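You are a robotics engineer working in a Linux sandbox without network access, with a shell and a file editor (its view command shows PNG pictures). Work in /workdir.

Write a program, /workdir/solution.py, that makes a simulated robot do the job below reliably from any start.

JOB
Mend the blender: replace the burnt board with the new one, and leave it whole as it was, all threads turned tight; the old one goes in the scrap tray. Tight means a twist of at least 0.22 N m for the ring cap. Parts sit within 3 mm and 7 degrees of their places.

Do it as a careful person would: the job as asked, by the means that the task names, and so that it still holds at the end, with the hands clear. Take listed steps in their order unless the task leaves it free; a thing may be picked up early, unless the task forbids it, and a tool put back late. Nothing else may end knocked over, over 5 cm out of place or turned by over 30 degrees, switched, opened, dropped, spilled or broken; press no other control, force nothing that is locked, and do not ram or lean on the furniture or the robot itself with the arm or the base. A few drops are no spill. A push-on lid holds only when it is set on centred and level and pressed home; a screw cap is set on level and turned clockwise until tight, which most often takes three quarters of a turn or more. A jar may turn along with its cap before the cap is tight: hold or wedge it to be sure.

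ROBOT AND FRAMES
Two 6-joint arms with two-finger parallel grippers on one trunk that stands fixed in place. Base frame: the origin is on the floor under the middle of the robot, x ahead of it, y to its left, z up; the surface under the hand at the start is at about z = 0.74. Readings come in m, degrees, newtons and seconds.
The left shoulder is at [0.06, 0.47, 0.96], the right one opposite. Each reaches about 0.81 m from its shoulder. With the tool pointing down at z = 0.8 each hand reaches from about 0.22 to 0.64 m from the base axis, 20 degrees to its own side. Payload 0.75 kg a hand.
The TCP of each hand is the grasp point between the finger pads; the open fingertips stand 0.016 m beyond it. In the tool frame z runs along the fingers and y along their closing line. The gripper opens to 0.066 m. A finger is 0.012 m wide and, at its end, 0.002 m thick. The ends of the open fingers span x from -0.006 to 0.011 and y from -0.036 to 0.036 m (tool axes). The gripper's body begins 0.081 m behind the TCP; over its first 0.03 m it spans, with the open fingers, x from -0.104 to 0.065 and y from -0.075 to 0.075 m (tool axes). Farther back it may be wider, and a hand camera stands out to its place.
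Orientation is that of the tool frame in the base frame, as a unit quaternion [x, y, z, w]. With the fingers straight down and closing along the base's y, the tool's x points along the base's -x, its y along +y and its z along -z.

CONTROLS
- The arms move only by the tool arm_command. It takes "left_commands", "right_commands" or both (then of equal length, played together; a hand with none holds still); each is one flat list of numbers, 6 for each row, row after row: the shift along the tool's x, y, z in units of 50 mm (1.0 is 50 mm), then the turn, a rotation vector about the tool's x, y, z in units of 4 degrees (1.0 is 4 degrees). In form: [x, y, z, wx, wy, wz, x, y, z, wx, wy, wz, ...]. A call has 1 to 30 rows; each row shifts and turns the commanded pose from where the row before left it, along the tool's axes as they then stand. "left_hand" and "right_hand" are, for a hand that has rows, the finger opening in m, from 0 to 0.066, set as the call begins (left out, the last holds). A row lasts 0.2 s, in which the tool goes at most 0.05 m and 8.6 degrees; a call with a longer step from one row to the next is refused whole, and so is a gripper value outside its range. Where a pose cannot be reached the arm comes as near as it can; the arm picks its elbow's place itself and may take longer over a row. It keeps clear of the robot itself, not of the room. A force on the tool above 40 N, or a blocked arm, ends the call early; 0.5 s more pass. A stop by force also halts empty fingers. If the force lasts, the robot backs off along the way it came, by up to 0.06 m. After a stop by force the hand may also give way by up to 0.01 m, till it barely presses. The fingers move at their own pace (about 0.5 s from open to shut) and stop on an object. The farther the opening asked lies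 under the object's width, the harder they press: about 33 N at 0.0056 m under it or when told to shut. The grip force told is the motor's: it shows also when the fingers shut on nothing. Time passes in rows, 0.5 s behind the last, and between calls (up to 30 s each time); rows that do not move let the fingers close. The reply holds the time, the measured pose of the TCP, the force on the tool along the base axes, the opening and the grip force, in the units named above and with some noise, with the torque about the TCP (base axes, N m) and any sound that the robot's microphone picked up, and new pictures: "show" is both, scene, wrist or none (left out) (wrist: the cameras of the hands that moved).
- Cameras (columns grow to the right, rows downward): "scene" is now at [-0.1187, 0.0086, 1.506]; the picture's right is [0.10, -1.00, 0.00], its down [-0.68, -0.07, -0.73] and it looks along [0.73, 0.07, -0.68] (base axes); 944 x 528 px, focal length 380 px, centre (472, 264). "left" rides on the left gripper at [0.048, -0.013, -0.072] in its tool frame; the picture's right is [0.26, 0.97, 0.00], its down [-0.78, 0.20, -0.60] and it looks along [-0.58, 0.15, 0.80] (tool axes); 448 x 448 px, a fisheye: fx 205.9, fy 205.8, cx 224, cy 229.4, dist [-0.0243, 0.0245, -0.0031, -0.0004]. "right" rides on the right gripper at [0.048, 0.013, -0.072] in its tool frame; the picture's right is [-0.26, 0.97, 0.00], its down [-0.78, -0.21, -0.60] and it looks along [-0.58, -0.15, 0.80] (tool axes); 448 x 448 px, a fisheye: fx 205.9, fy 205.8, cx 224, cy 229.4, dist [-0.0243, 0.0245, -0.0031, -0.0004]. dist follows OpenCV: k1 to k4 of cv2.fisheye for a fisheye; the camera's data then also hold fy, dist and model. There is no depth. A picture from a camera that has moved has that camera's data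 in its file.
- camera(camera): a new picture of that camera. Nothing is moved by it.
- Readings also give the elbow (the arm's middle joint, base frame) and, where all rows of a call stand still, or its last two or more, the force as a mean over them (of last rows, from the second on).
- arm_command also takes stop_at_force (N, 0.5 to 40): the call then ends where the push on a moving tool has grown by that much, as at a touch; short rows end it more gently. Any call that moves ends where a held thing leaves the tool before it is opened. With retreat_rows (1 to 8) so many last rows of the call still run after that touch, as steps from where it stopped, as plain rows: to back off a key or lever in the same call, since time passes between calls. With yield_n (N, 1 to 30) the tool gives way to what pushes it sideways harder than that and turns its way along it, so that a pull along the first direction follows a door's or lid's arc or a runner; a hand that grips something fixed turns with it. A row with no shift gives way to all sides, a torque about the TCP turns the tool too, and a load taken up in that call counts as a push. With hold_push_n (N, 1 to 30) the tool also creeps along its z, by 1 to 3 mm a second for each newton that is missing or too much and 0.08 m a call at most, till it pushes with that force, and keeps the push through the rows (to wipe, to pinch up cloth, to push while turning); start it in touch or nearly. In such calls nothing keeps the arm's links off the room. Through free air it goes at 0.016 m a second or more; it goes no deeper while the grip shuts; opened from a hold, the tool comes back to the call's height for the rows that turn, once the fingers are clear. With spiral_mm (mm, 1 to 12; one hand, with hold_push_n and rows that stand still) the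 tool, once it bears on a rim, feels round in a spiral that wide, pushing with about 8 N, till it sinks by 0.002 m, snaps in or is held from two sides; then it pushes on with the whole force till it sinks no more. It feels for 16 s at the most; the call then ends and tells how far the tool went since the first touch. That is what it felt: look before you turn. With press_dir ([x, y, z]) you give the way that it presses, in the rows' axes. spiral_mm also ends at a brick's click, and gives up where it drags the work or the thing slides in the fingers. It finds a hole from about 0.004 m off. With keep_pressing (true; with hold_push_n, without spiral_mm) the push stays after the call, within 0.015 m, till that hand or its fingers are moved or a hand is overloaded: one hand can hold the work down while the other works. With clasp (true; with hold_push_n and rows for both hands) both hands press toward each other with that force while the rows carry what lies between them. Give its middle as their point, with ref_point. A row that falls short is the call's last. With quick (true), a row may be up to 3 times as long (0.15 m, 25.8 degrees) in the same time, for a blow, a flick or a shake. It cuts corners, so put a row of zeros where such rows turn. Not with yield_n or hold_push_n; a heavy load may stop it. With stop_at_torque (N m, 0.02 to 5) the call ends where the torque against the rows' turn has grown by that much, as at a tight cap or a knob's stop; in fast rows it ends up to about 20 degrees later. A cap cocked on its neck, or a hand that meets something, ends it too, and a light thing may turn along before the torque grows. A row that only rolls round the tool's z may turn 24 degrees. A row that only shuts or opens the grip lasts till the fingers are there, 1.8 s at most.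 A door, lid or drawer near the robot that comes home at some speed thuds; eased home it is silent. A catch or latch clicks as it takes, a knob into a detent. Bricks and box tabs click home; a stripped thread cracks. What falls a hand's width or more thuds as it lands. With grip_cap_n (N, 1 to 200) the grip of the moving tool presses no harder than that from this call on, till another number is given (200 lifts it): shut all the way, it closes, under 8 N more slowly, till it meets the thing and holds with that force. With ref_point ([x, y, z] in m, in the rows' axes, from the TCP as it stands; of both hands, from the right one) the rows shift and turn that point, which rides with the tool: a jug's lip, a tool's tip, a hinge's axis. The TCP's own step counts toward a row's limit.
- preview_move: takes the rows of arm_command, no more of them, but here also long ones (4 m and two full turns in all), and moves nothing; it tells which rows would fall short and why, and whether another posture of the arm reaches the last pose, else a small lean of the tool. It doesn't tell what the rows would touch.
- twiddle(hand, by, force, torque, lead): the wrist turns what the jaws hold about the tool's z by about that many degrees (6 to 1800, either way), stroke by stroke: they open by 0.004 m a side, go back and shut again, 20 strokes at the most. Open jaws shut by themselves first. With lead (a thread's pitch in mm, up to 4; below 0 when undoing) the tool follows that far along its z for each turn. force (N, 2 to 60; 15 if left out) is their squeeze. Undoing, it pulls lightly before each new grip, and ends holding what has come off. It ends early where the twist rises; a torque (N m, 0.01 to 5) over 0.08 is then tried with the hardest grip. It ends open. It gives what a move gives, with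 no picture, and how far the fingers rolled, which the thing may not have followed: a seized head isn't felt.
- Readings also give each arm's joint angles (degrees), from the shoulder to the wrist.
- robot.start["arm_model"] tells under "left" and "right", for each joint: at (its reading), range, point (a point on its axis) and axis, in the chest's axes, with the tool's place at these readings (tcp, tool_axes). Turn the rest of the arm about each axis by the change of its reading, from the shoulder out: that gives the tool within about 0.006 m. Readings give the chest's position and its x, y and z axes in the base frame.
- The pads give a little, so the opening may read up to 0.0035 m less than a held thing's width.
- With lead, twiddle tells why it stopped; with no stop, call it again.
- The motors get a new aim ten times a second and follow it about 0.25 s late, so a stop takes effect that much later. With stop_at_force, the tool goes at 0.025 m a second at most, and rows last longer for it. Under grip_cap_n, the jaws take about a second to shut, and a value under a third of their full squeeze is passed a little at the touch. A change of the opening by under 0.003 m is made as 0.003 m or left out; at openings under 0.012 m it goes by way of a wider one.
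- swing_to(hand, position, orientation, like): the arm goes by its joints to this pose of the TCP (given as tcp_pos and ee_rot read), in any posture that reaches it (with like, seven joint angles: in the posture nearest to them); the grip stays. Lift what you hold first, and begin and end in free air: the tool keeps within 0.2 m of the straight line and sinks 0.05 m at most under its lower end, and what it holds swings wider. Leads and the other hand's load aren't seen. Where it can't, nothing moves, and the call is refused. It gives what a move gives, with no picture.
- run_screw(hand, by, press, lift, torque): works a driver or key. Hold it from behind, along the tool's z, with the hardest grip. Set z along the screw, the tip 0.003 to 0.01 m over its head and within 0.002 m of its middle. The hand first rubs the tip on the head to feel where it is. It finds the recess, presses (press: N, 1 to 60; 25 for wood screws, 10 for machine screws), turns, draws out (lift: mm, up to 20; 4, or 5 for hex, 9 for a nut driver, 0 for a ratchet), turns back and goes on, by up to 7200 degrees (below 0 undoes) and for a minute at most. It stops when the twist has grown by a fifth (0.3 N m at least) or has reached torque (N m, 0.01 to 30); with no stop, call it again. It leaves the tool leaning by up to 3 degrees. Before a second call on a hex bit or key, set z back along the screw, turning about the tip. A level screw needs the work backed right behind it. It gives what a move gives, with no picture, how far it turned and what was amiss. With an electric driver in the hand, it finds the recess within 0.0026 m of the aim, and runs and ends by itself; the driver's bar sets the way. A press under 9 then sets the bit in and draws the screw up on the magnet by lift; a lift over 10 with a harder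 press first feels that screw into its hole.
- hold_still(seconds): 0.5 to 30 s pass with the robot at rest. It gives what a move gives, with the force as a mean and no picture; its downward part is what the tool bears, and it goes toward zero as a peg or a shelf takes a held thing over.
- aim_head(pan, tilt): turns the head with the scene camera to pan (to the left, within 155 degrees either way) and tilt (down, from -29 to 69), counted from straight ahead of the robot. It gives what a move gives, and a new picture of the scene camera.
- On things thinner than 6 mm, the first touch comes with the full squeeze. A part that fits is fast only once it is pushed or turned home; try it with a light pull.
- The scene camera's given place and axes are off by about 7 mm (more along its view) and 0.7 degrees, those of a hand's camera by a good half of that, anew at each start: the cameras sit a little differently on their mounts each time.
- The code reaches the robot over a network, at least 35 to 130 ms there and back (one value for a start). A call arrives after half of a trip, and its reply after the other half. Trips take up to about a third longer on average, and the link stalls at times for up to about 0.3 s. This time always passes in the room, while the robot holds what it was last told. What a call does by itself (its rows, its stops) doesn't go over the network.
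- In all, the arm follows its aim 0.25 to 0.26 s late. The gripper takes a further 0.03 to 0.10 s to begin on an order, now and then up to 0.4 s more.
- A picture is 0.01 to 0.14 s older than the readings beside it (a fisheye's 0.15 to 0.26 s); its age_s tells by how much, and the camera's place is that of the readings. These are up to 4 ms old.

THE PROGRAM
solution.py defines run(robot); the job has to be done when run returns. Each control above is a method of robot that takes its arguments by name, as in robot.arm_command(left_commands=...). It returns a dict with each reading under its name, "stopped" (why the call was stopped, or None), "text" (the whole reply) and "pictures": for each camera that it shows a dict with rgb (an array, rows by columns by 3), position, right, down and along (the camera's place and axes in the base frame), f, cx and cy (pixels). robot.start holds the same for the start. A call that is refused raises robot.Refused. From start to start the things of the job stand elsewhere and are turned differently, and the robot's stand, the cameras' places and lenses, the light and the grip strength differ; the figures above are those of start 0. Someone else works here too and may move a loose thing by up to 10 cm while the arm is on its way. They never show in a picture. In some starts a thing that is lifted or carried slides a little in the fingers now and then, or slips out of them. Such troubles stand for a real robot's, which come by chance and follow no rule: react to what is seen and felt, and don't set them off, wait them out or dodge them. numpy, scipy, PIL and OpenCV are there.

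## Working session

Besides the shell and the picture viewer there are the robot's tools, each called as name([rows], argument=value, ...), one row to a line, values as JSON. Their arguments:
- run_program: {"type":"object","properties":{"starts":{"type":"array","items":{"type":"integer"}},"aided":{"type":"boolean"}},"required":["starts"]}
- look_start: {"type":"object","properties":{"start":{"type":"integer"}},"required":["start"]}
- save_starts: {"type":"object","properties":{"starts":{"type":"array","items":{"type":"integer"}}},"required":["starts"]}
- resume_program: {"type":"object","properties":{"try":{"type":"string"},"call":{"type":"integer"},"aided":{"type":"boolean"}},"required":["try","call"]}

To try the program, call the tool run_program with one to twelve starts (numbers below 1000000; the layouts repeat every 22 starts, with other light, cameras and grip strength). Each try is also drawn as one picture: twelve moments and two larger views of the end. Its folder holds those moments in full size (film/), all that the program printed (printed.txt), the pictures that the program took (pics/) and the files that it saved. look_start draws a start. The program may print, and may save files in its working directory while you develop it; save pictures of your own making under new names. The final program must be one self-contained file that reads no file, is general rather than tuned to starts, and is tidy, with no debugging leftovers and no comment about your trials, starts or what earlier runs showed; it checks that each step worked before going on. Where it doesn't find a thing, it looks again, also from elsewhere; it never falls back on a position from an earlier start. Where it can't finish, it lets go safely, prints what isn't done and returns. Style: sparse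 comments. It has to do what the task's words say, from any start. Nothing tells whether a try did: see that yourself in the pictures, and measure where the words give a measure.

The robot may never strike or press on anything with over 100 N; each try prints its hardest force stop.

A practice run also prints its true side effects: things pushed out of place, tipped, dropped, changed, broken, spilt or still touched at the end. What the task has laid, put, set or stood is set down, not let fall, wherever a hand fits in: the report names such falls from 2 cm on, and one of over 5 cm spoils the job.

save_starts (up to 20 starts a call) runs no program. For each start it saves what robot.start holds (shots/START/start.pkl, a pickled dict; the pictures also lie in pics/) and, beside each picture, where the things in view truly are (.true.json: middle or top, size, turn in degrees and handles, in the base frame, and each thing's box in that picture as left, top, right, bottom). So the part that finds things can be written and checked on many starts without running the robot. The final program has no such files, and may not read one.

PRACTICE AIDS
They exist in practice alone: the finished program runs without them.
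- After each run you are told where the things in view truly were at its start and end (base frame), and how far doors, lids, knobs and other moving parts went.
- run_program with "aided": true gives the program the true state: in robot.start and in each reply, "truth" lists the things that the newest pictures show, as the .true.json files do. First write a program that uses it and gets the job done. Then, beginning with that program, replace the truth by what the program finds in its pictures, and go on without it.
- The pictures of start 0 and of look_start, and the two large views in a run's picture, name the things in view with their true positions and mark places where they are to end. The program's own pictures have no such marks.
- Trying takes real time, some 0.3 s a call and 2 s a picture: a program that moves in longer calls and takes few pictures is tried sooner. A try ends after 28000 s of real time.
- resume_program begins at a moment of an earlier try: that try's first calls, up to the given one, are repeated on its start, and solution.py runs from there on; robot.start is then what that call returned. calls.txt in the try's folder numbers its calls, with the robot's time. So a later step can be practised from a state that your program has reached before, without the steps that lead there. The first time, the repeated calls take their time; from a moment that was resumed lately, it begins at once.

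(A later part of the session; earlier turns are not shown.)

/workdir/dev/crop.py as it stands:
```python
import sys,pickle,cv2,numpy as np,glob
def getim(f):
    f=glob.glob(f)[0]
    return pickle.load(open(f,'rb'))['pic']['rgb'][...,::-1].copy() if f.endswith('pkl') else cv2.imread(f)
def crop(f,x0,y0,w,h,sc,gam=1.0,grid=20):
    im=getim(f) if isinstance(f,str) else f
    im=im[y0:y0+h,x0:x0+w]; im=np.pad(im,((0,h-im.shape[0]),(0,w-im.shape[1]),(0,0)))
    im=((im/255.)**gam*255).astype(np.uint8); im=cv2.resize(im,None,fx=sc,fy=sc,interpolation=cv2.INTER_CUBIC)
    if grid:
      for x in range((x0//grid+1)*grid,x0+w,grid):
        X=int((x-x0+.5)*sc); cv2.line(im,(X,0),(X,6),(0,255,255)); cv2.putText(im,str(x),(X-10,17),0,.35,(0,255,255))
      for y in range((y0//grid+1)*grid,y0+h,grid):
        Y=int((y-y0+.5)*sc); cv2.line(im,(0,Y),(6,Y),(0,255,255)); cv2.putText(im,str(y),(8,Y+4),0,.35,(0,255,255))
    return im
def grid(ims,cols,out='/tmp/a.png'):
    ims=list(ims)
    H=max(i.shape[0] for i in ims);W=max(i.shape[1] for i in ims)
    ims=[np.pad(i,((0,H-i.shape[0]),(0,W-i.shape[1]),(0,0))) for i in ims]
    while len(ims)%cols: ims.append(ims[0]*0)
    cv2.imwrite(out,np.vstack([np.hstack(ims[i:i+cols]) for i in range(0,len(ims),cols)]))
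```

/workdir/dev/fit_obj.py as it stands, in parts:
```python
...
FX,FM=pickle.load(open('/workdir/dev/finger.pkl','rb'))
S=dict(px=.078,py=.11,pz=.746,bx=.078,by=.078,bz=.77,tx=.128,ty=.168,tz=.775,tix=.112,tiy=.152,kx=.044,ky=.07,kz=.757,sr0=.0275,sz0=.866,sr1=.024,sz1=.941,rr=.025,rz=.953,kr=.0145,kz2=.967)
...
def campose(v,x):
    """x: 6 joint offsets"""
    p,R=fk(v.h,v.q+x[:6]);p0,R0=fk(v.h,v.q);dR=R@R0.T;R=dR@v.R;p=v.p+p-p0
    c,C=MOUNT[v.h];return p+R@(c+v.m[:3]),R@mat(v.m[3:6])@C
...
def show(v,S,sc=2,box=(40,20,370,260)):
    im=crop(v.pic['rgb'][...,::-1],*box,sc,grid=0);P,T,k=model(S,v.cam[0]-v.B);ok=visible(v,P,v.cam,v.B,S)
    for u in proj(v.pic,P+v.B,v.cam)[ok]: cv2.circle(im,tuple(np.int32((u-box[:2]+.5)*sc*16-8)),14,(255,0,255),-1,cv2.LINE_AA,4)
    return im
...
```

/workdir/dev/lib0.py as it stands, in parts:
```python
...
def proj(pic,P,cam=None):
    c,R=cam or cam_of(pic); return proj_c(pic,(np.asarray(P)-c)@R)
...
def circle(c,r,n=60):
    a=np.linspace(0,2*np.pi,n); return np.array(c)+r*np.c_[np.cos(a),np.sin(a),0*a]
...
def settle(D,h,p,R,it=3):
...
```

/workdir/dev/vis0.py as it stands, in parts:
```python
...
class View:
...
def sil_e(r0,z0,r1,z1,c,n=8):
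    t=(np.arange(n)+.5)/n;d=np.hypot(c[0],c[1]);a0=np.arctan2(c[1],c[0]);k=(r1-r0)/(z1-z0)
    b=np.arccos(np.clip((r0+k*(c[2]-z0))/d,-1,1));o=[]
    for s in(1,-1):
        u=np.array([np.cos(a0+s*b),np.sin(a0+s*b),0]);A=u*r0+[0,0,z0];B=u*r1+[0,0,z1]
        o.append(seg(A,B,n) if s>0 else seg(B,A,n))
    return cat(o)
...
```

```bash
mkdir -p /workdir/src; cd /workdir/src; cat > 10_geom.py <<'E'
import cv2
import numpy as np
from scipy.optimize import least_squares
from scipy.spatial import ConvexHull
from scipy.spatial.transform import Rotation

EX, EY, EZ = np.eye(3)
DOWN = np.diag([-1.0, 1.0, -1.0])


class Trouble(Exception):
    """A step could not be done."""


def turn(vector):
    return Rotation.from_rotvec(vector).as_matrix()


def about(axis, degrees):
    return turn(np.asarray(axis) * np.radians(degrees))


def rotvec(R):
    return Rotation.from_matrix(R).as_rotvec()


def norm(v):
    return np.linalg.norm(v, axis=-1)


def unit(v):
    return v / (norm(v)[..., None] + 1e-12)


def bearing(v):
    return np.degrees(np.arctan2(v[1], v[0]))


def wrap(degrees, period=360):
    return (degrees + period / 2) % period - period / 2


def leaning(azimuth, lean, roll=0):
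    """Tool axes with the fingers leaning from straight down toward the azimuth."""
    return about(EZ, azimuth) @ about(EY, -lean) @ DOWN @ about(EZ, roll)


E
cat > 20_arm.py <<'E'
# Arm kinematics: joint places in the upright zero posture, from the shoulder.
SHOULDER = {"left": np.array([0.06, 0.47, 0.96]), "right": np.array([0.06, -0.47, 0.96])}
HANDED = {"left": -1.0, "right": 1.0}
ELBOW, FOREARM, HAND = np.array([0.0596, 0, 0.3]), 0.3, 0.1997
LINKS = np.array([[0, 0, 0], ELBOW, [0, 0, 0], [0, 0, FOREARM], [0, 0, 0], [0, 0, HAND]])
LIMITS = np.radians([[-172, -101, 14, -172, -102, -172], [172, 67, 175, 172, 123, 172]])
# Reading minus command while a joint moves in its positive and in its negative sense.
LAG = np.radians([[-0.15, 0.2, 0, -0.15, -0.25, -0.15], [0.15, 2.1, 0.65, 0.15, 0.35, 0.15]])


def chain(side, q):
    """Tool position, tool axes and Jacobian at the joint angles q."""
    p, R, places, axes = SHOULDER[side], np.eye(3), [], []
    for i, (angle, link) in enumerate(zip(q, LINKS)):
        c, s = np.cos(angle), np.sin(angle)
        places.append(p)
        if i in (0, 3, 5):
            s *= HANDED[side]
            axes.append(R[:, 2] * HANDED[side])
            R = R @ [[c, -s, 0], [s, c, 0], [0, 0, 1]]
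        else:
            axes.append(R[:, 1])
            R = R @ [[c, 0, s], [0, 1, 0], [-s, 0, c]]
        p = p + R @ link
    return p, R, np.hstack([np.cross(axes, p - np.array(places)), axes]).T


def inverse(side, p, R, near):
    """Joint angles for a tool pose, nearest to the given ones; None if out of reach."""
    wrist = p - HAND * R[:, 2] - SHOULDER[side]
    upper, skew = norm(ELBOW), np.arctan2(ELBOW[0], ELBOW[2])
    cosine = (wrist @ wrist - upper**2 - FOREARM**2) / (2 * upper * FOREARM)
    if abs(cosine) > 1:
        return None
    bend, pan = np.arccos(cosine), np.arctan2(wrist[1], wrist[0])
    rise = np.arctan2(norm(wrist[:2]), wrist[2]) - skew
    rise -= np.arctan2(FOREARM * np.sin(bend), upper + FOREARM * np.cos(bend))
    M = (turn(EZ * pan) @ turn(EY * (rise + bend + skew))).T @ R
    a, b, c = np.arctan2(M[1, 2], M[0, 2]), np.arccos(np.clip(M[2, 2], -1, 1)), np.arctan2(M[2, 1], -M[2, 0])
    s = HANDED[side]
    options = np.array([[s * pan, rise, bend + skew, s * a, b, s * c],
                        [s * pan, rise, bend + skew, s * a + np.pi, -b, s * c + np.pi]])
    options = near + wrap(options - near, 2 * np.pi)
    return options[abs(options - near).sum(1).argmin()]


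def between(start, end, step, angle):
    """Poses on the straight way from one pose to another."""
    spin = rotvec(end[1] @ start[1].T)
    n = int(np.ceil(max(norm(end[0] - start[0]) / step, np.degrees(norm(spin)) / angle, 1)))
    return [(start[0] + (end[0] - start[0]) * t, turn(spin * t) @ start[1]) for t in np.arange(1, n + 1) / n]


class Arm:
    """One arm, moved in calibrated coordinates with its joint friction made up for."""

    def __init__(self, robot, readings, side):
        self.robot, self.readings, self.side = robot, readings, side
        self.offset, self.shift = np.zeros(6), np.zeros(3)
        self.lag = LAG.copy()
        self.command = self.joints()

    def read(self, name):
        return self.readings[f"{self.side}_{name}"]

    def joints(self):
        q = np.radians(np.delete(self.read("joint angles"), 2))
        p, _, J = chain(self.side, q)
        return q + J[:3].T @ np.linalg.solve(J[:3] @ J[:3].T + 0.03 * np.eye(3), self.read("tcp_pos") - p)

    def pose(self, q=None):
        p, R, _ = chain(self.side, (self.joints() if q is None else q) + self.offset)
        return p + self.shift, R

    def solve(self, p, R, near=None):
        near = np.radians([0, 0, 90, 0, 60, 0]) if near is None else near
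        q = inverse(self.side, p - self.shift, R, near + self.offset)
        if q is None or (q - self.offset < LIMITS[0]).any() or (q - self.offset > LIMITS[1]).any():
            return None
        return q - self.offset

    def plan(self, poses, near):
        path = []
        for p, R in poses:
            near = self.solve(p, R, near)
            if near is None:
                raise Trouble(f"the {self.side} arm cannot reach {p.round(3)}")
            path.append(near)
        return path

    def send(self, commands, still=2, **options):
        """Plays joint commands as rows; returns why it was stopped, if it was."""
        rows, ends, last = [], [], self.command
        for q in commands:
            (p, R, _), (p1, R1, _) = chain(self.side, last), chain(self.side, q)
            n = int(np.ceil(max(norm(p1 - p) / 0.04, np.degrees(norm(rotvec(R.T @ R1))) / 7.5, 1)))
            for end in np.linspace(last, q, n + 1)[1:]:
                p1, R1, _ = chain(self.side, end)
                rows.append(np.r_[R.T @ (p1 - p) / 0.05, np.degrees(rotvec(R.T @ R1)) / 4])
                ends.append(end)
                p, R = p1, R1
            last = q
        rows += [np.zeros(6)] * still
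        ends += [last] * still
        for i in range(0, len(rows), 30):
            part = {f"{self.side}_commands": np.ravel(rows[i:i + 30]).tolist()}
            reply = self.robot.arm_command(**part, **options)
            self.readings.update(reply)
            if reply["stopped"]:
                self.command = self.joints()
                return reply["stopped"]
            self.command = ends[i:i + 30][-1]
        return None

    def track(self, path, **options):
        """Follows joint angles, leading each joint by its friction."""
        at, command, commands = self.joints(), self.command, []
        sense = np.zeros(6)
        for q in path:
            moving = np.sign(q - at) * (abs(q - at) > 6e-4)
            lead = np.where(moving > 0, self.lag[0], self.lag[1])
            if (moving * (moving - sense)).any():
                commands.append(np.where(moving != 0, at - 0.85 * lead - 0.15 * self.lag.mean(0), command))
            at, sense = np.where(moving != 0, q, at), np.where(moving != 0, moving, sense)
            command = np.where(moving != 0, q - lead, command)
            commands.append(command)
        self.sense = sense
        return self.send(commands, **options)

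    def line(self, p, R, step=0.02, angle=5, **options):
        return self.track(self.plan(between(self.pose(), (p, R), step, angle), self.joints()), **options)

    def swing(self, q):
        p, R, _ = chain(self.side, q)
        like = np.insert(np.degrees(q), 2, 0).tolist()
        self.readings.update(self.robot.swing_to(
            hand=self.side, position=p.tolist(), orientation=Rotation.from_matrix(R).as_quat().tolist(), like=like))
        self.command = q

    def grip(self, width, force=200):
        self.send([], still=3, grip_cap_n=force, **{f"{self.side}_hand": width})
        return self.read("grip_width")


E
cat > ../dev/core.py <<'E'
import glob,pickle,sys
for f in sorted(glob.glob('/workdir/src/*.py')): exec(compile(open(f).read(),f,'exec'))
np.set_printoptions(precision=4, suppress=True, linewidth=200)
class X:
    def __init__(s,robot):
        s.robot=robot;s.r=dict(robot.start);s.L=Arm(robot,s.r,'left');s.R=Arm(robot,s.r,'right');s.n=0
    def pic(s,c,tag=''):
        r=s.robot.camera(camera=c);s.r['truth']=r.get('truth')
        d=dict(pic=r['pictures'][c],cam=c,tag=tag,truth=r.get('truth'),read={k:v for k,v in s.r.items() if k not in('pictures','text','truth')})
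        pickle.dump(d,open(f'p{s.n:03d}_{c}_{tag}.pkl','wb'));s.n+=1;return d
    def truth(s,name):
        for t in s.r.get('truth') or []:
            if t['name']==name and 'centre' in t: return t
    def say(s,tag,a,names=()):
        p,R=a.pose();r=s.r
        print(tag,'t',r['t'],'p',p,'lag',np.degrees(a.joints()-a.command).round(2),'F',a.read('wrist_force'),'T',a.read('wrist_torque'),'g',a.read('grip_width'),a.read('grip_force'),r['stopped'] or '')
        for l in r['text'].split('\n'):
            if l and not l.startswith(('left_','right_','chest','head pan','t:','left joints','right joints')): print('     |',l)
        for n in names:
            t=s.truth(n)
            if t: print('     ',n,t['centre'],t['yaw'],t['tilt'],t['foot_top_z'])
    def save(s): pickle.dump((s.L.command,s.R.command),open('/workdir/dev/cmd.pkl','wb'))
    def load(s): s.L.command,s.R.command=pickle.load(open('/workdir/dev/cmd.pkl','rb'))
E
cat > ../solution.py <<'E'
import sys; sys.path.insert(0,'/workdir/dev')
from core import *
def run(robot):
    x=X(robot);rng=np.random.default_rng(0);log=[]
    x.R.swing(x.R.solve(np.array([.3,-.4,1.1]),DOWN))
    for a,P,R in((x.L,[.42,.14,1.02],leaning(-42,15)),(x.L,[.3,.35,.82],leaning(-30,0)),(x.R,[.37,.04,.85],leaning(58,75))):
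        a.swing(a.solve(np.array(P),R))
        for i in range(10):
            p=np.array(P)+rng.normal(size=3)*.006;o=[]
            for k in range(3):
                q0=a.joints();a.line(p,R,step=.006);e=a.pose()[0]-p;o.append((e*1000).round(1));log.append(np.degrees(np.r_[a.joints()-q0,a.joints()-a.command,a.sense/57.3]))
            print(*o,log[-3][6:12].round(2),log[-3][12:].round())
        a.swing(a.solve(np.array([.3,.4*(1 if a is x.L else -1),1.1]),DOWN))
    np.save('log.npy',log)
E
```

```text
(no output)
```

run_program(starts=[6], aided=true)

```text
start 6: the program ran to its end; ended at 154 s after 97 calls; force stops 0; side effects: none; picture: runs/011_start6/film.png
truly, at the start (base frame, m): new board middle [0.481, 0.225, 0.744], turned 4.0 degrees; handle shell middle [0.42, 0.12, 0.903], turned -90.0 degrees; ring cap middle [0.42, 0.12, 0.947], turned -90.0 degrees; top knob middle [0.42, 0.12, 0.96], turned -90.0 degrees; scrap tray top [0.46, -0.18, 0.744], turned -90.0 degrees; blender body middle [0.42, 0.12, 0.854], turned -90.0 degrees; scrap tray middle [0.46, -0.18, 0.757], turned -90.0 degrees; board block middle [0.48, 0.32, 0.748], turned -90.0 degrees
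truly, at the end (base frame, m): new board middle [0.481, 0.225, 0.744], turned 4.0 degrees; handle shell middle [0.42, 0.12, 0.903], turned -90.0 degrees; ring cap middle [0.42, 0.12, 0.947], turned -90.0 degrees; top knob middle [0.42, 0.12, 0.96], turned -90.0 degrees; scrap tray top [0.46, -0.18, 0.744], turned -90.0 degrees; board block middle [0.48, 0.32, 0.748], turned -90.0 degrees; blender body middle [0.42, 0.12, 0.854], turned -90.0 degrees; scrap tray middle [0.46, -0.18, 0.757], turned -90.0 degrees
] [ 0.1  1.5 -2.8] [ 0.3 -0.8  0.5] [ 0.19  2.36  0.01 -0.05  0.24  0.21] [-1. -1.  1.  1. -1. -1.]
[ 0.9  0.2 -1.7] [ 0.6 -0.8 -1.5] [-0.6  1.  -2.1] [-0.22  2.51 -0.35  0.1   0.1  -0.25] [ 1. -1.  1. -1.  1.  1.]
[ 2.5 -1.3  3.8] [ 1.  -0.2  1.6] [-0.1 -1.4  1.3] [-0.09  1.45 -0.24  0.03  0.53  0.05] [ 1. -1.  1. -1. -1.  1.]
[-0.2  0.3  1. ] [ 1.5 -0.9  1.3] [ 1.3 -1.4  1. ] [ 0.05 -0.03  0.69  0.26 -0.09  0.04] [-1.  1. -1. -1.  1. -1.]
[ 0.3 -0.2  2.7] [-0.7 -0.2  0.8] [0.  0.7 1.1] [-0.01  1.3   0.3  -0.13 -0.45  0.26] [ 1. -1.  1. -1.  1.  1.]
[0.2 0.7 0. ] [-0.3 -0.3  0.6] [ 0.   0.1 -0.2] [-0.2   0.15  0.71 -0.06 -0.31  0.02] [ 1.  1. -1. -1.  1.  1.]
[ 0.9 -0.8  0.8] [-0.1 -0.2  0.6] [-0.5 -0.   0.6] [ 0.35  0.04 -0.   -0.44  0.14  0.62] [-1.  1.  1.  1. -1. -1.]
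[ 1.5 -0.9  3.2] [ 1.1 -0.9  1.5] [ 1.2 -0.8  1.3] [-0.07  1.52 -0.16  0.06 -0.03  0.11] [ 1. -1.  1. -1.  1.  1.]
[2.3 0.3 1.4] [-0.3 -0.6  0.8] [-0.   0.3  0.8] [ 0.07 -0.01  0.54 -0.25  0.15  0.37] [-1.  1. -1. -1. -1. -1.]
[ 1.4 -2.3  3. ] [ 0.6 -1.2  1.5] [-0.4 -0.6  1.2] [ 0.19  1.6  -0.22 -0.24  0.49  0.17] [ 1. -1.  1.  1. -1.  1.]
[ 1.4 -1.2  1.7] [ 0.6 -0.6  0.8] [-0.4  0.2  0.7] [ 0.3   0.06 -0.31 -0.25  0.6   0.19] [-1.  1.  1.  1. -1. -1.]
[ 0.7 -1.1  0.4] [ 0.5 -0.2  1.3] [ 1.5 -0.7  0.5] [ 0.04  0.14  0.63 -0.23  0.13  0.15] [ 1.  1. -1.  1. -1.  1.]
[ 0.1  0.5 -2.9] [-0.3  0.5 -1.9] [-0.  -0.6 -2.1] [-0.1   2.43 -0.27  0.21  0.71 -0.13] [ 1. -1.  1. -1. -1.  0.]
[ 0.2 -1.5 -1.5] [-0.2 -1.3 -2.7] [-0.  -0.2 -1. ] [-0.25  0.25  0.89 -0.19  0.18  0.13] [ 1.  1. -1.  1. -1. -1.]
[ 0.1 -1.  -2.6] [-0.3  0.2 -1.1] [0.3 0.4 0.6] [ 0.04  0.23  0.69 -0.08  0.33 -0.4 ] [-1.  1. -1. -1.  1.  1.]
[ 0.5 -0.6 -4. ] [ 0.2 -0.9 -5.1] [-0.9 -0.2 -3.6] [-0.24  2.59 -0.11 -0.26  0.22  0.25] [ 1. -1.  1.  1. -1. -1.]
[-0.9 -0.5 -4.8] [-0.5 -1.1 -3.3] [-0.5 -0.9 -2.8] [ 0.1   2.32  0.6  -0.31  0.57 -0.01] [-1. -1. -1. -1.  1.  1.]
[ 1.6 -0.   0.3] [0.8 0.2 0.5] [-0.3  0.9  0.6] [-0.29  2.13 -0.19 -0.15  0.47  0.17] [ 1. -1.  1.  1. -1. -1.]
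[-0.5 -0.6 -1.8] [-0.6 -0.1 -1.5] [ 0.4 -0.1 -0.9] [ 0.19  0.23  0.73  0.33  0.04 -0.33] [-1.  1. -1. -1.  1.  0.]
[-0.3  0.1 -2.1] [-0.6  0.  -2.1] [-0.6 -0.7 -4.1] [ 0.24  2.42 -0.07  0.43  0.1  -0.4 ] [-1. -1.  1. -1. -1.  1.]
[-1.5 -0.9 -4.7] [-1.  -0.4 -2.9] [-0.8  0.2 -1.6] [ 0.05  2.3   0.75  0.45  0.34 -0.34] [ 1. -1. -1.  1.  1. -1.]
[-1.4 -0.8 -4.8] [-0.5 -1.1 -4.2] [-0.1 -0.8 -2.6] [ 0.21  2.39  0.1   0.09  0.04 -0.15] [-1. -1.  1. -1.  1.  1.]
```

```bash
cd /workdir; python - <<'E'
import numpy as np
np.set_printoptions(precision=2,suppress=True,linewidth=200)
L=np.load('runs/011_start6/log.npy')
for l in L[:24]: print(l[:6],l[6:12],l[12:].round())
for b in range(3):
    X=L[b*30:b*30+30]
    for s in(1,-1):
        print(b,s,[ (round(float(X[X[:,12+j].round()==s,6+j].mean()),2),round(float(X[X[:,12+j].round()==s,6+j].std()),2)) for j in range(6)])
E
cat runs/011_start6/calls.txt | head -12
```

```text
[-0.35 -0.02 -1.31 -0.18 -0.1  -0.6 ] [-0.    2.33  0.36  0.02  0.32 -0.16] [-1. -1. -1. -1. -1. -1.]
[ 0.15 -0.08  0.05 -0.02  0.03  0.1 ] [-0.15  2.26 -0.24 -0.3   0.34 -0.36] [ 1. -1.  1.  1.  0.  1.]
[ 0.15  0.02 -0.01  0.02 -0.02  0.2 ] [-0.01  2.28 -0.25 -0.28  0.33 -0.16] [ 0. -1.  1.  1.  0.  1.]
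[ 0.08  0.33  0.01  0.09 -0.11  0.  ] [-0.17  0.37 -0.08 -0.13  0.38 -0.42] [ 1.  1.  1.  1. -1.  1.]
[ 0.04 -0.02  0.04  0.02  0.06  0.  ] [-0.13  2.26 -0.04 -0.11  0.44 -0.42] [ 0. -1.  1.  0.  0.  1.]
[ 0.06 -0.02  0.   -0.21 -0.09  0.1 ] [-0.07  2.23 -0.04 -0.02  0.35 -0.32] [ 0. -1.  1. -1. -1.  1.]
[-1.48 -0.08  1.41  0.31 -1.32 -1.5 ] [ 0.24  2.19  0.09 -0.42  0.27  0.06] [-1. -1.  1.  1. -1. -1.]
[-0.11 -0.   -0.13  0.4   0.28  0.1 ] [ 0.13  2.19  0.61 -0.03 -0.05 -0.14] [-1. -1. -1.  1.  1.  1.]
[-0.07 -0.01 -0.01 -0.03 -0.2   0.  ] [ 0.06  2.18 -0.04  0.25  0.35 -0.14] [ 0. -1.  1. -1. -1.  0.]
[ 2.32 -0.8   0.56 -0.69  0.67  2.5 ] [-0.2   2.46 -0.2   0.18  0.05 -0.05] [ 1. -1.  1. -1.  1.  1.]
[ 0.06 -0.02  0.05 -0.08 -0.35 -0.2 ] [-0.14  2.44 -0.15  0.1   0.3   0.05] [ 1. -1.  1.  0. -1. -1.]
[ 0.02 -0.06  0.08  0.11  0.66  0.  ] [-0.12  2.38 -0.08 -0.09  0.36 -0.25] [ 0. -1.  1.  1.  1.  1.]
[ 0.34 -1.12  2.9  -0.12 -2.39  0.4 ] [-0.13  2.37 -0.26  0.19  0.53 -0.24] [ 1. -1.  1. -1. -1.  1.]
[ 0.   -0.02  0.09  0.   -0.2   0.  ] [-0.13  2.35 -0.17  0.19  0.34 -0.24] [ 0. -1.  1. -1. -1.  1.]
[-0.   -0.06  0.12 -0.   -0.1   0.  ] [-0.13  2.29 -0.05  0.19  0.23 -0.24] [ 0. -1.  1. -1.  0.  1.]
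[-0.92  1.44 -3.3   0.39  2.33 -1.  ] [-0.06  0.28  0.6   0.09  0.21 -0.2 ] [-1.  1. -1.  1.  1. -1.]
[ 0.09 -0.01  0.15 -0.2  -0.78  0.1 ] [-0.27  2.17  0.1   0.18  0.03 -0.4 ] [ 1. -1.  1. -1. -1.  1.]
[ 0.04 -0.04  0.03  0.01  0.34  0.1 ] [-0.23  2.13  0.78  0.2  -0.23 -0.3 ] [ 1. -1. -1. -1.  1.  1.]
[-1.53 -0.11 -0.01  0.49  0.4  -1.6 ] [ 0.07  2.31 -0.06 -0.04  0.09  0.02] [-1. -1.  1.  1.  1. -1.]
[ 0.12 -0.01 -0.   -0.09 -0.39  0.1 ] [-0.11  2.3  -0.09  0.17  0.3  -0.18] [ 1. -1.  1. -1. -1.  1.]
[-0.17 -0.09  0.1   0.01  0.39 -0.1 ] [ 0.01  2.21  0.    0.18  0.09 -0.28] [-1. -1.  1.  0.  1.  0.]
[ 0.6   2.28 -3.82 -0.3   1.49  0.6 ] [-0.18  0.35  0.67  0.01 -0.02 -0.2 ] [ 1.  1. -1. -1.  1.  1.]
[ 0.1   0.01 -0.24  0.2  -0.15  0.2 ] [-0.08  2.26  0.44 -0.08  0.43  0.  ] [ 0. -1.  0.  1. -1.  1.]
[-0.12 -0.04  0.21 -0.11 -0.32 -0.2 ] [ 0.1   2.22 -0.01  0.11  0.11  0.1 ] [-1. -1.  1. -1. -1. -1.]
0 1 [(-0.18, 0.05), (0.34, 0.04), (-0.1, 0.11), (-0.12, 0.14), (0.08, 0.15), (-0.23, 0.12)]
0 -1 [(0.09, 0.09), (2.3, 0.09), (0.54, 0.2), (0.13, 0.09), (0.33, 0.15), (0.01, 0.12)]
1 1 [(-0.03, 0.12), (0.02, 0.1), (-0.05, 0.15), (-0.18, 0.16), (-0.08, 0.2), (0.03, 0.26)]
1 -1 [(0.2, 0.1), (1.47, 0.11), (0.61, 0.11), (0.03, 0.21), (0.29, 0.19), (0.2, 0.24)]
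2 1 [(-0.15, 0.1), (0.24, 0.01), (-0.07, 0.11), (-0.05, 0.26), (0.15, 0.25), (-0.26, 0.2)]
2 -1 [(0.15, 0.07), (2.31, 0.12), (0.71, 0.08), (0.09, 0.28), (0.46, 0.18), (-0.02, 0.22)]
1 1.7 s swing_to
2 3.1 s swing_to
3 4.9 s arm_command
4 6.3 s arm_command
5 7.7 s arm_command
6 9.1 s arm_command
7 10.5 s arm_command
8 11.9 s arm_command
9 13.7 s arm_command
10 15.1 s arm_command
11 16.5 s arm_command
12 18.5 s arm_command
```

```bash
cd /workdir; python - <<'E'
s=open('src/20_arm.py').read()
s=s.replace('''    def swing(self, q):''','''    def settle(self, p, R, within=0.0008, tries=5, step=0.02):
        """Goes to a pose through free air and corrects what is left, learning the friction."""
        for attempt in range(tries):
            if self.line(p, R, step):
                raise Trouble(f"the {self.side} arm met something on its way")
            lag = self.joints() - self.command
            for row, sense in enumerate((1, -1)):
                self.lag[row] += 0.7 * (self.sense == sense) * (lag - self.lag[row])
            self.lag = np.clip(np.sort(self.lag, axis=0), LAG - 0.02, LAG + 0.02)
            if norm(self.pose()[0] - p) < within:
                break

    def swing(self, q):''')
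open('src/20_arm.py','w').write(s)
E
cat > solution.py <<'E'
import sys; sys.path.insert(0,'/workdir/dev')
from core import *
def run(robot):
    x=X(robot);B=np.array([.42,.12,0]);L,R=x.L,x.R
    R.swing(R.solve(np.array([.3,-.4,1.1]),DOWN))
    L.swing(L.solve(np.array([.3,.4,1.1]),DOWN))
    robot.aim_head(pan=12,tilt=52)
    u=unit((B-SHOULDER['right'])*[1,1,0]);Q=leaning(bearing(u),80);G=B+[0,0,.82]
    R.swing(R.solve(G-.09*u+[0,0,.04],Q))
    R.settle(G-.05*u,Q);x.say('r',R);x.pic('right','a')
    R.settle(G-.03*u,Q);x.say('r',R);x.pic('right','b');x.pic('scene')
    x.save()
E
cat > dev/ov.py <<'E'
from fit_obj import *
sets,S2=pickle.load(open('/tmp/A3.pkl','rb'));S.update(S2)
def ov(f,key,d=(0,0,0),sc=2,box=(0,0,448,448)):
    v=View(load(glob.glob(f)[0]));v.m=FM[key].copy();v.m[0]+=.00285;v.B=np.array([.42,.12,0]);c,C=campose(v,np.zeros(6));v.cam=(c+d,C)
    im=show(v,S,sc,box)
    P,_=sil_e(.0285,.77,.0285,.86,v.cam[0]-v.B,20)
    for u in proj(v.pic,P+v.B,v.cam): cv2.circle(im,tuple(np.int32((u-box[:2]+.5)*sc)),1,(0,255,255),-1)
    return im
E
```

```text
(no output)
```

run_program(starts=[6], aided=true)

```text
start 6: the program ran to its end; ended at 21 s after 16 calls; force stops 0; side effects: none; picture: runs/012_start6/film.png
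truly, at the start (base frame, m): new board middle [0.481, 0.225, 0.744], turned 4.0 degrees; handle shell middle [0.42, 0.12, 0.903], turned -90.0 degrees; ring cap middle [0.42, 0.12, 0.947], turned -90.0 degrees; top knob middle [0.42, 0.12, 0.96], turned -90.0 degrees; scrap tray top [0.46, -0.18, 0.744], turned -90.0 degrees; blender body middle [0.42, 0.12, 0.854], turned -90.0 degrees; scrap tray middle [0.46, -0.18, 0.757], turned -90.0 degrees; board block middle [0.48, 0.32, 0.748], turned -90.0 degrees
truly, at the end (base frame, m): new board middle [0.481, 0.225, 0.744], turned 4.0 degrees; handle shell middle [0.42, 0.12, 0.903], turned -90.0 degrees; ring cap middle [0.42, 0.12, 0.947], turned -90.0 degrees; top knob middle [0.42, 0.12, 0.96], turned -90.0 degrees; scrap tray top [0.46, -0.18, 0.744], turned -90.0 degrees; blender body middle [0.42, 0.12, 0.854], turned -90.0 degrees; board block middle [0.48, 0.32, 0.748], turned -90.0 degrees; scrap tray middle [0.46, -0.18, 0.757], turned -90.0 degrees; leaflet middle [0.72, -0.077, 0.873], turned -86.0 degrees
r t 13.9 p [0.3943 0.0768 0.8198] lag [ 0.03  2.29  0.65 -0.45  0.03  0.45] F [0.1, -0.3, -4.8] T [0.17, -0.08, -0.03] g 0.066 0.0 
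r t 21.1 p [0.4028 0.0949 0.818 ] lag [-0.06  2.73  0.49 -0.03  0.41 -0.38] F [-1.5, -1.8, -5.6] T [-0.02, 0.05, -0.03] g 0.066 0.1
```

```bash
cd /workdir/dev; python - <<'E'
from ov import *
grid([ov('../runs/012_start6/p000*','6right',sc=1.6),ov('../runs/012_start6/p001*','6right',sc=1.6),crop('../runs/012_start6/p002*',400,130,240,240,3,grid=0)],3)
E
```

```text
(no output)
```

View /tmp/a.png

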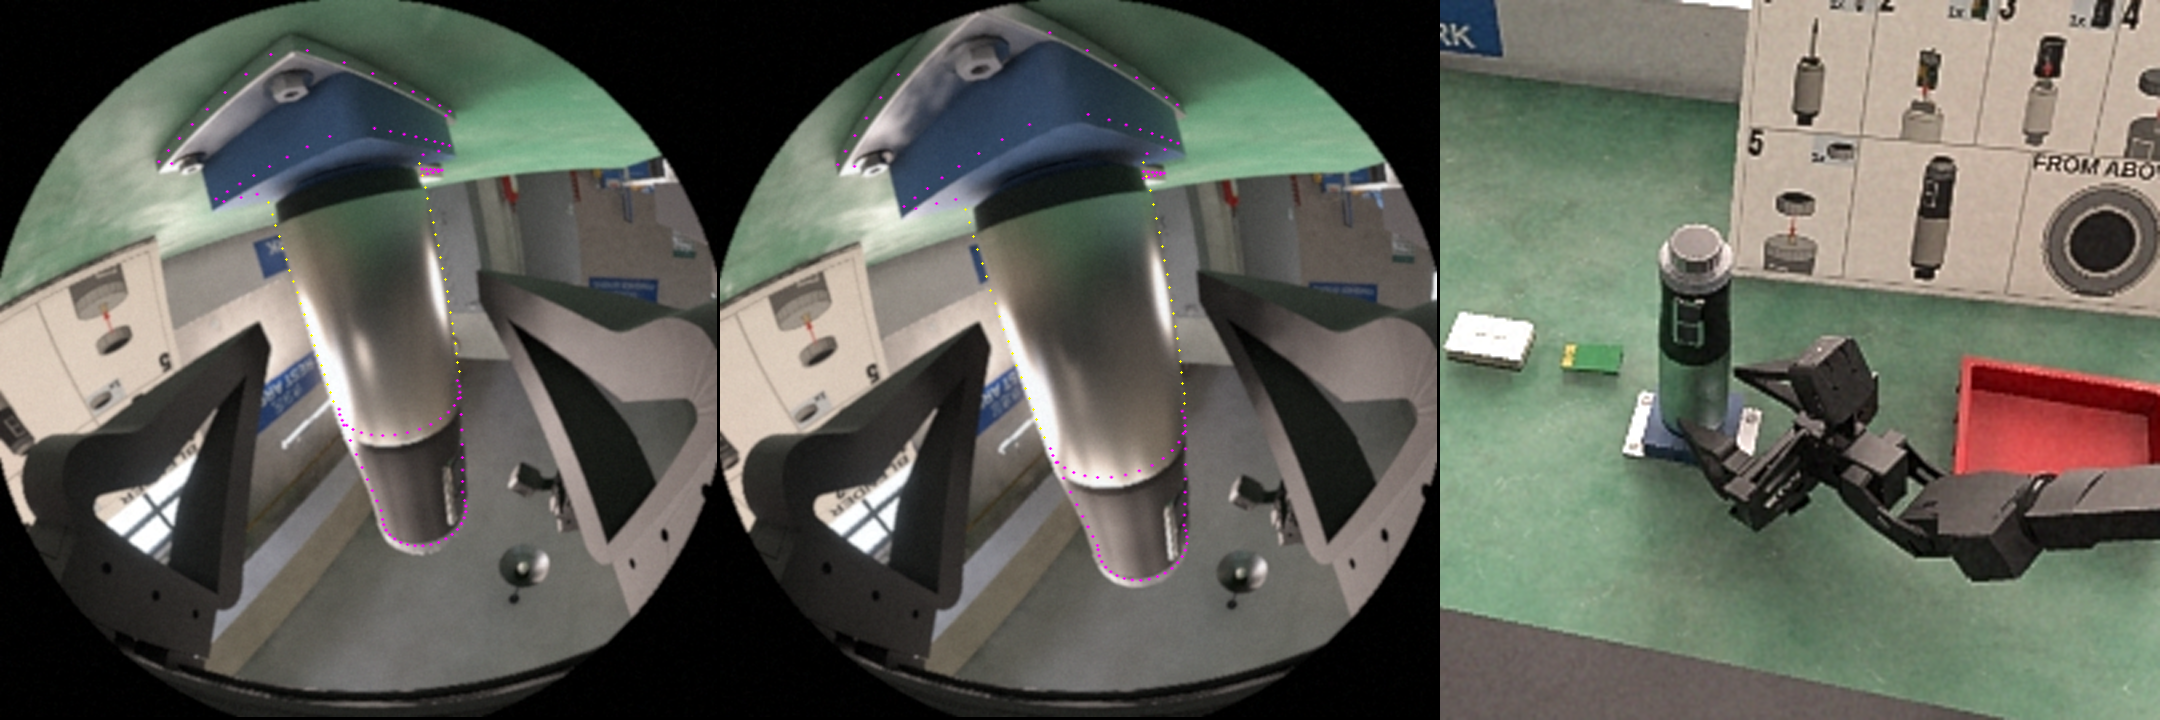

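```bash
cd /workdir; cat > solution.py <<'E'
import sys; sys.path.insert(0,'/workdir/dev')
from core import *
N=('top knob','ring cap','handle shell','blender body')
def run(robot):
    x=X(robot);B=np.array([.42,.12,0]);L,R=x.L,x.R;x.load()
    R.shift[:]=[0,0,-.004];L.shift[:]=[.0005,0,-.002]
    u=unit((B-SHOULDER['right'])*[1,1,0]);Q=leaning(bearing(u),80);G=B+[0,0,.818]
    R.settle(G-.005*u,Q);R.grip(0,40);x.pic('right','held');x.say('held',R,N)
    Q=leaning(-44,0);K=B-Q[:,0]*.0036
    L.swing(L.solve(K+[0,0,1.02],Q));L.settle(K+[0,0,.99],Q);L.settle(K+[0,0,.971],Q);x.pic('left','at')
    L.grip(0,40);x.pic('scene');x.say('grip',L,N)
    q=L.joints();p,Q=L.pose()
    for i in range(1,15):
        L.track([L.solve(p+EZ*.002*i,Q,q)]);x.say('pull',L);x.say('   R',R)
        if i%3==0: x.pic('scene');x.say('',L,N)
    x.pic('left','pulled');x.pic('right','pulled');x.save()
E
```

```text
(no output)
```

resume_program(try="012_start6", call=14, aided=true)

```text
start 6: the program ran to its end; ended at 68 s after 41 calls; force stops 0; side effects: rw body is still touched; rw knob is still touched; picture: runs/013_start6/film.png
truly, at the start (base frame, m): new board middle [0.481, 0.225, 0.744], turned 4.0 degrees; handle shell middle [0.42, 0.12, 0.903], turned -90.0 degrees; ring cap middle [0.42, 0.12, 0.947], turned -90.0 degrees; top knob middle [0.42, 0.12, 0.96], turned -90.0 degrees; scrap tray top [0.46, -0.18, 0.744], turned -90.0 degrees; blender body middle [0.42, 0.12, 0.854], turned -90.0 degrees; scrap tray middle [0.46, -0.18, 0.757], turned -90.0 degrees; board block middle [0.48, 0.32, 0.748], turned -90.0 degrees
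truly, at the end (base frame, m): new board middle [0.481, 0.225, 0.744], turned 4.0 degrees; handle shell middle [0.421, 0.121, 0.905], turned -90.0 degrees; ring cap middle [0.421, 0.121, 0.949], turned -90.0 degrees; top knob middle [0.42, 0.121, 0.987], turned -90.0 degrees; blender body middle [0.421, 0.121, 0.856], turned -90.0 degrees; board block middle [0.48, 0.32, 0.748], turned -90.0 degrees; scrap tray middle [0.46, -0.18, 0.757], turned -90.0 degrees; leaflet middle [0.72, -0.077, 0.873], turned -86.0 degrees
189] lag [ 0.12  2.53  0.37 -0.01  1.02  0.16] F [-0.5, -0.8, 0.5] T [0.04, 0.06, 0.04] g 0.0552 28.9 
pull t 60.8 p [0.423  0.1187 0.992 ] lag [-0.07  2.74  0.2  -0.    0.36 -0.17] F [-0.1, 1.0, -6.3] T [-0.16, -0.11, -0.01] g 0.0369 28.6 
   R t 60.8 p [0.4182 0.1166 0.8189] lag [ 0.11  2.53  0.36 -0.01  1.02  0.06] F [-1.0, -0.9, 0.2] T [0.01, 0.05, 0.0] g 0.0552 29.3 
 t 60.8 p [0.423  0.1187 0.992 ] lag [-0.07  2.74  0.2  -0.    0.36 -0.17] F [-0.1, 1.0, -6.3] T [-0.16, -0.11, -0.01] g 0.0369 28.6 
      top knob [0.42, 0.121, 0.98] -90.0 0 [0.973, 0.987]
      ring cap [0.421, 0.121, 0.949] -90.0 0 [0.942, 0.955]
      handle shell [0.421, 0.121, 0.905] -90.0 0 [0.867, 0.943]
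      blender body [0.421, 0.121, 0.856] -90.0 0 [0.747, 0.965]
pull t 62.3 p [0.423  0.1187 0.9926] lag [ 0.12  2.66  0.2  -0.2   0.11 -0.17] F [2.3, -1.9, -3.5] T [-0.16, -0.22, -0.02] g 0.0369 28.8 
   R t 62.3 p [0.4182 0.1165 0.819 ] lag [ 0.11  2.5   0.39 -0.01  1.04  0.06] F [-1.3, -1.3, 0.2] T [-0.03, 0.03, 0.01] g 0.0552 28.9 
pull t 63.6 p [0.4222 0.1187 0.995 ] lag [ 0.07  2.44  0.91  0.08 -0.23  0.03] F [-0.4, 0.1, -3.6] T [-0.1, -0.17, -0.03] g 0.0369 28.6 
   R t 63.6 p [0.4182 0.1165 0.819 ] lag [ 0.11  2.5   0.39 -0.01  1.04  0.06] F [-1.1, -0.1, 0.1] T [0.0, 0.07, 0.01] g 0.0552 29.9 
pull t 65.0 p [0.422  0.1192 0.9954] lag [ 0.09 -0.01  1.24  0.27 -0.4   0.15] F [-10.0, 9.4, -3.9] T [-0.2, -0.09, 0.01] g 0.0369 28.5 
   R t 65.0 p [0.4182 0.1166 0.8191] lag [ 0.11  2.5   0.39 -0.01  1.04  0.06] F [-2.2, -0.8, 0.7] T [0.01, 0.08, 0.0] g 0.0552 28.9 
 t 65.0 p [0.422  0.1192 0.9954] lag [ 0.09 -0.01  1.24  0.27 -0.4   0.15] F [-10.0, 9.4, -3.9] T [-0.2, -0.09, 0.01] g 0.0369 28.5 
      top knob [0.419, 0.121, 0.983] -90.0 1 [0.977, 0.99]
      ring cap [0.421, 0.121, 0.949] -90.0 0 [0.943, 0.955]
      handle shell [0.421, 0.121, 0.905] -90.0 0 [0.868, 0.943]
      blender body [0.421, 0.121, 0.856] -90.0 0 [0.748, 0.965]
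pull t 66.5 p [0.4223 0.119  0.9974] lag [ 0.06  0.09  1.07  0.3  -0.3   0.15] F [-10.1, 10.2, -4.7] T [-0.19, -0.12, 0.04] g 0.0369 28.9 
   R t 66.5 p [0.4182 0.1166 0.8191] lag [ 0.11  2.47  0.38 -0.01  1.13  0.06] F [-1.2, -1.4, -0.1] T [-0.03, 0.03, 0.0] g 0.0552 28.7 
pull t 67.9 p [0.4226 0.1185 0.9993] lag [-0.13  0.23  0.85  0.28 -0.22  0.15] F [-9.7, 9.6, -4.6] T [-0.22, -0.11, -0.03] g 0.0369 29.0 
   R t 67.9 p [0.4182 0.1166 0.8191] lag [ 0.11  2.47  0.38 -0.01  1.13  0.06] F [-2.3, 0.6, -0.1] T [0.03, 0.08, -0.01] g 0.0552 29.2
```

```bash
cd /workdir; cut -c1-200 runs/013_start6/printed.txt | grep -v '^   R' | head -70;  grep '^   R' runs/013_start6/printed.txt | cut -c1-150 | awk 'NR%3==0'
```

```text
held t 29.7 p [0.4178 0.116  0.8173] lag [ 0.13  2.69  0.47  0.09  0.73 -0.14] F [-1.4, -2.8, -0.1] T [0.22, -0.06, -0.03] g 0.0552 28.6 
      top knob [0.421, 0.12, 0.96] -90.0 0 [0.954, 0.967]
      ring cap [0.421, 0.12, 0.947] -90.0 0 [0.941, 0.953]
      handle shell [0.421, 0.12, 0.904] -90.0 0 [0.866, 0.941]
      blender body [0.421, 0.12, 0.855] -90.0 0 [0.746, 0.963]
grip t 47.8 p [0.4233 0.1187 0.9728] lag [-0.08  2.47  0.32 -0.07 -0.12 -0.16] F [6.8, -7.8, -0.1] T [0.04, -0.12, -0.03] g 0.0369 29.4 
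      top knob [0.421, 0.121, 0.961] -90.0 0 [0.954, 0.968]
      ring cap [0.421, 0.121, 0.948] -90.0 0 [0.942, 0.954]
      handle shell [0.421, 0.121, 0.904] -90.0 0 [0.867, 0.942]
      blender body [0.421, 0.121, 0.855] -90.0 0 [0.747, 0.964]
pull t 49.4 p [0.4227 0.1194 0.9736] lag [-0.1   2.45  0.85 -0.04 -0.09 -0.16] F [-3.3, 5.9, -10.2] T [-0.25, -0.2, 0.0] g 0.0369 28.9 
pull t 50.8 p [0.4232 0.1192 0.9786] lag [-0.12  2.39  0.35 -0.05  0.27 -0.16] F [-1.5, 3.5, -5.5] T [-0.15, -0.12, 0.02] g 0.0369 29.7 
     | heard: pop
     | heard: pop
pull t 52.2 p [0.4236 0.1189 0.9779] lag [-0.17  0.34  0.55 -0.05  0.32 -0.16] F [-7.7, 8.3, -1.4] T [0.13, 0.12, -0.01] g 0.0369 29.1 
 t 52.2 p [0.4236 0.1189 0.9779] lag [-0.17  0.34  0.55 -0.05  0.32 -0.16] F [-7.7, 8.3, -1.4] T [0.13, 0.12, -0.01] g 0.0369 29.1 
      top knob [0.421, 0.121, 0.966] -90.0 1 [0.959, 0.972]
      ring cap [0.421, 0.121, 0.949] -90.0 0 [0.942, 0.955]
      handle shell [0.421, 0.121, 0.905] -90.0 0 [0.867, 0.943]
      blender body [0.421, 0.121, 0.856] -90.0 0 [0.747, 0.965]
pull t 53.7 p [0.4234 0.1187 0.9826] lag [-0.13  2.77  0.02 -0.07  0.48 -0.16] F [-1.4, 1.3, -5.3] T [-0.1, -0.21, 0.02] g 0.0369 28.7 
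pull t 55.1 p [0.4236 0.1183 0.9832] lag [-0.11  2.77 -0.11 -0.07  0.26 -0.16] F [3.5, -3.9, -2.9] T [-0.05, -0.18, -0.03] g 0.0369 29.2 
pull t 56.5 p [0.4229 0.119  0.9856] lag [-0.12  2.69  0.35 -0.07  0.29 -0.16] F [5.0, -4.4, -2.3] T [0.11, 0.09, 0.0] g 0.0369 29.2 
 t 56.5 p [0.4229 0.119  0.9856] lag [-0.12  2.69  0.35 -0.07  0.29 -0.16] F [5.0, -4.4, -2.3] T [0.11, 0.09, 0.0] g 0.0369 29.2 
      top knob [0.42, 0.121, 0.974] -90.0 1 [0.968, 0.981]
      ring cap [0.421, 0.121, 0.949] -90.0 0 [0.942, 0.955]
      handle shell [0.421, 0.121, 0.905] -90.0 0 [0.867, 0.943]
      blender body [0.421, 0.121, 0.856] -90.0 0 [0.747, 0.965]
pull t 58.0 p [0.4224 0.1181 0.9898] lag [-0.    2.26  0.65 -0.07  0.01 -0.06] F [3.9, -3.4, -1.1] T [0.15, 0.05, 0.01] g 0.0369 28.5 
pull t 59.4 p [0.4229 0.1187 0.987 ] lag [ 0.05  0.28  0.81  0.14 -0.23 -0.16] F [-10.6, 8.9, -4.1] T [-0.17, -0.12, 0.03] g 0.0369 28.9 
pull t 60.8 p [0.423  0.1187 0.992 ] lag [-0.07  2.74  0.2  -0.    0.36 -0.17] F [-0.1, 1.0, -6.3] T [-0.16, -0.11, -0.01] g 0.0369 28.6 
 t 60.8 p [0.423  0.1187 0.992 ] lag [-0.07  2.74  0.2  -0.    0.36 -0.17] F [-0.1, 1.0, -6.3] T [-0.16, -0.11, -0.01] g 0.0369 28.6 
      top knob [0.42, 0.121, 0.98] -90.0 0 [0.973, 0.987]
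      ring cap [0.421, 0.121, 0.949] -90.0 0 [0.942, 0.955]
      handle shell [0.421, 0.121, 0.905] -90.0 0 [0.867, 0.943]
      blender body [0.421, 0.121, 0.856] -90.0 0 [0.747, 0.965]
pull t 62.3 p [0.423  0.1187 0.9926] lag [ 0.12  2.66  0.2  -0.2   0.11 -0.17] F [2.3, -1.9, -3.5] T [-0.16, -0.22, -0.02] g 0.0369 28.8 
pull t 63.6 p [0.4222 0.1187 0.995 ] lag [ 0.07  2.44  0.91  0.08 -0.23  0.03] F [-0.4, 0.1, -3.6] T [-0.1, -0.17, -0.03] g 0.0369 28.6 
pull t 65.0 p [0.422  0.1192 0.9954] lag [ 0.09 -0.01  1.24  0.27 -0.4   0.15] F [-10.0, 9.4, -3.9] T [-0.2, -0.09, 0.01] g 0.0369 28.5 
 t 65.0 p [0.422  0.1192 0.9954] lag [ 0.09 -0.01  1.24  0.27 -0.4   0.15] F [-10.0, 9.4, -3.9] T [-0.2, -0.09, 0.01] g 0.0369 28.5 
      top knob [0.419, 0.121, 0.983] -90.0 1 [0.977, 0.99]
      ring cap [0.421, 0.121, 0.949] -90.0 0 [0.943, 0.955]
      handle shell [0.421, 0.121, 0.905] -90.0 0 [0.868, 0.943]
      blender body [0.421, 0.121, 0.856] -90.0 0 [0.748, 0.965]
pull t 66.5 p [0.4223 0.119  0.9974] lag [ 0.06  0.09  1.07  0.3  -0.3   0.15] F [-10.1, 10.2, -4.7] T [-0.19, -0.12, 0.04] g 0.0369 28.9 
pull t 67.9 p [0.4226 0.1185 0.9993] lag [-0.13  0.23  0.85  0.28 -0.22  0.15] F [-9.7, 9.6, -4.6] T [-0.22, -0.11, -0.03] g 0.0369 29.0 
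   R t 52.2 p [0.4181 0.1166 0.8188] lag [ 0.12  2.53  0.37 -0.01  1.02  0.06] F [-1.9, -1.7, -0.6] T [0.11, 0.0, 0.05] g 0.0552 29.0 
   R t 56.5 p [0.4181 0.1166 0.8188] lag [ 0.12  2.53  0.37 -0.01  1.02  0.16] F [-2.0, 0.1, -0.7] T [0.04, 0.0, -0.01] g 0.0552 29.3 
   R t 60.8 p [0.4182 0.1166 0.8189] lag [ 0.11  2.53  0.36 -0.01  1.02  0.06] F [-1.0, -0.9, 0.2] T [0.01, 0.05, 0.0] g 0.0552 29.3 
   R t 65.0 p [0.4182 0.1166 0.8191] lag [ 0.11  2.5   0.39 -0.01  1.04  0.06] F [-2.2, -0.8, 0.7] T [0.01, 0.08, 0.0] g 0.0552 28.9 
```

```bash
cd /workdir/dev; ls ../runs/013_start6/*.pkl; python - <<'E'
from crop import *
r='../runs/013_start6/'
grid([crop(r+'*left_at*',100,100,240,240,3,grid=0),crop(r+'*left_pulled*',100,100,240,240,3,grid=0),crop(r+'p006*',420,100,180,180,4,grid=0)],3)
E
```

```text
../runs/013_start6/p000_right_held.pkl
../runs/013_start6/p001_left_at.pkl
../runs/013_start6/p002_scene_.pkl
../runs/013_start6/p003_scene_.pkl
../runs/013_start6/p004_scene_.pkl
../runs/013_start6/p005_scene_.pkl
../runs/013_start6/p006_scene_.pkl
../runs/013_start6/p007_left_pulled.pkl
../runs/013_start6/p008_right_pulled.pkl
```

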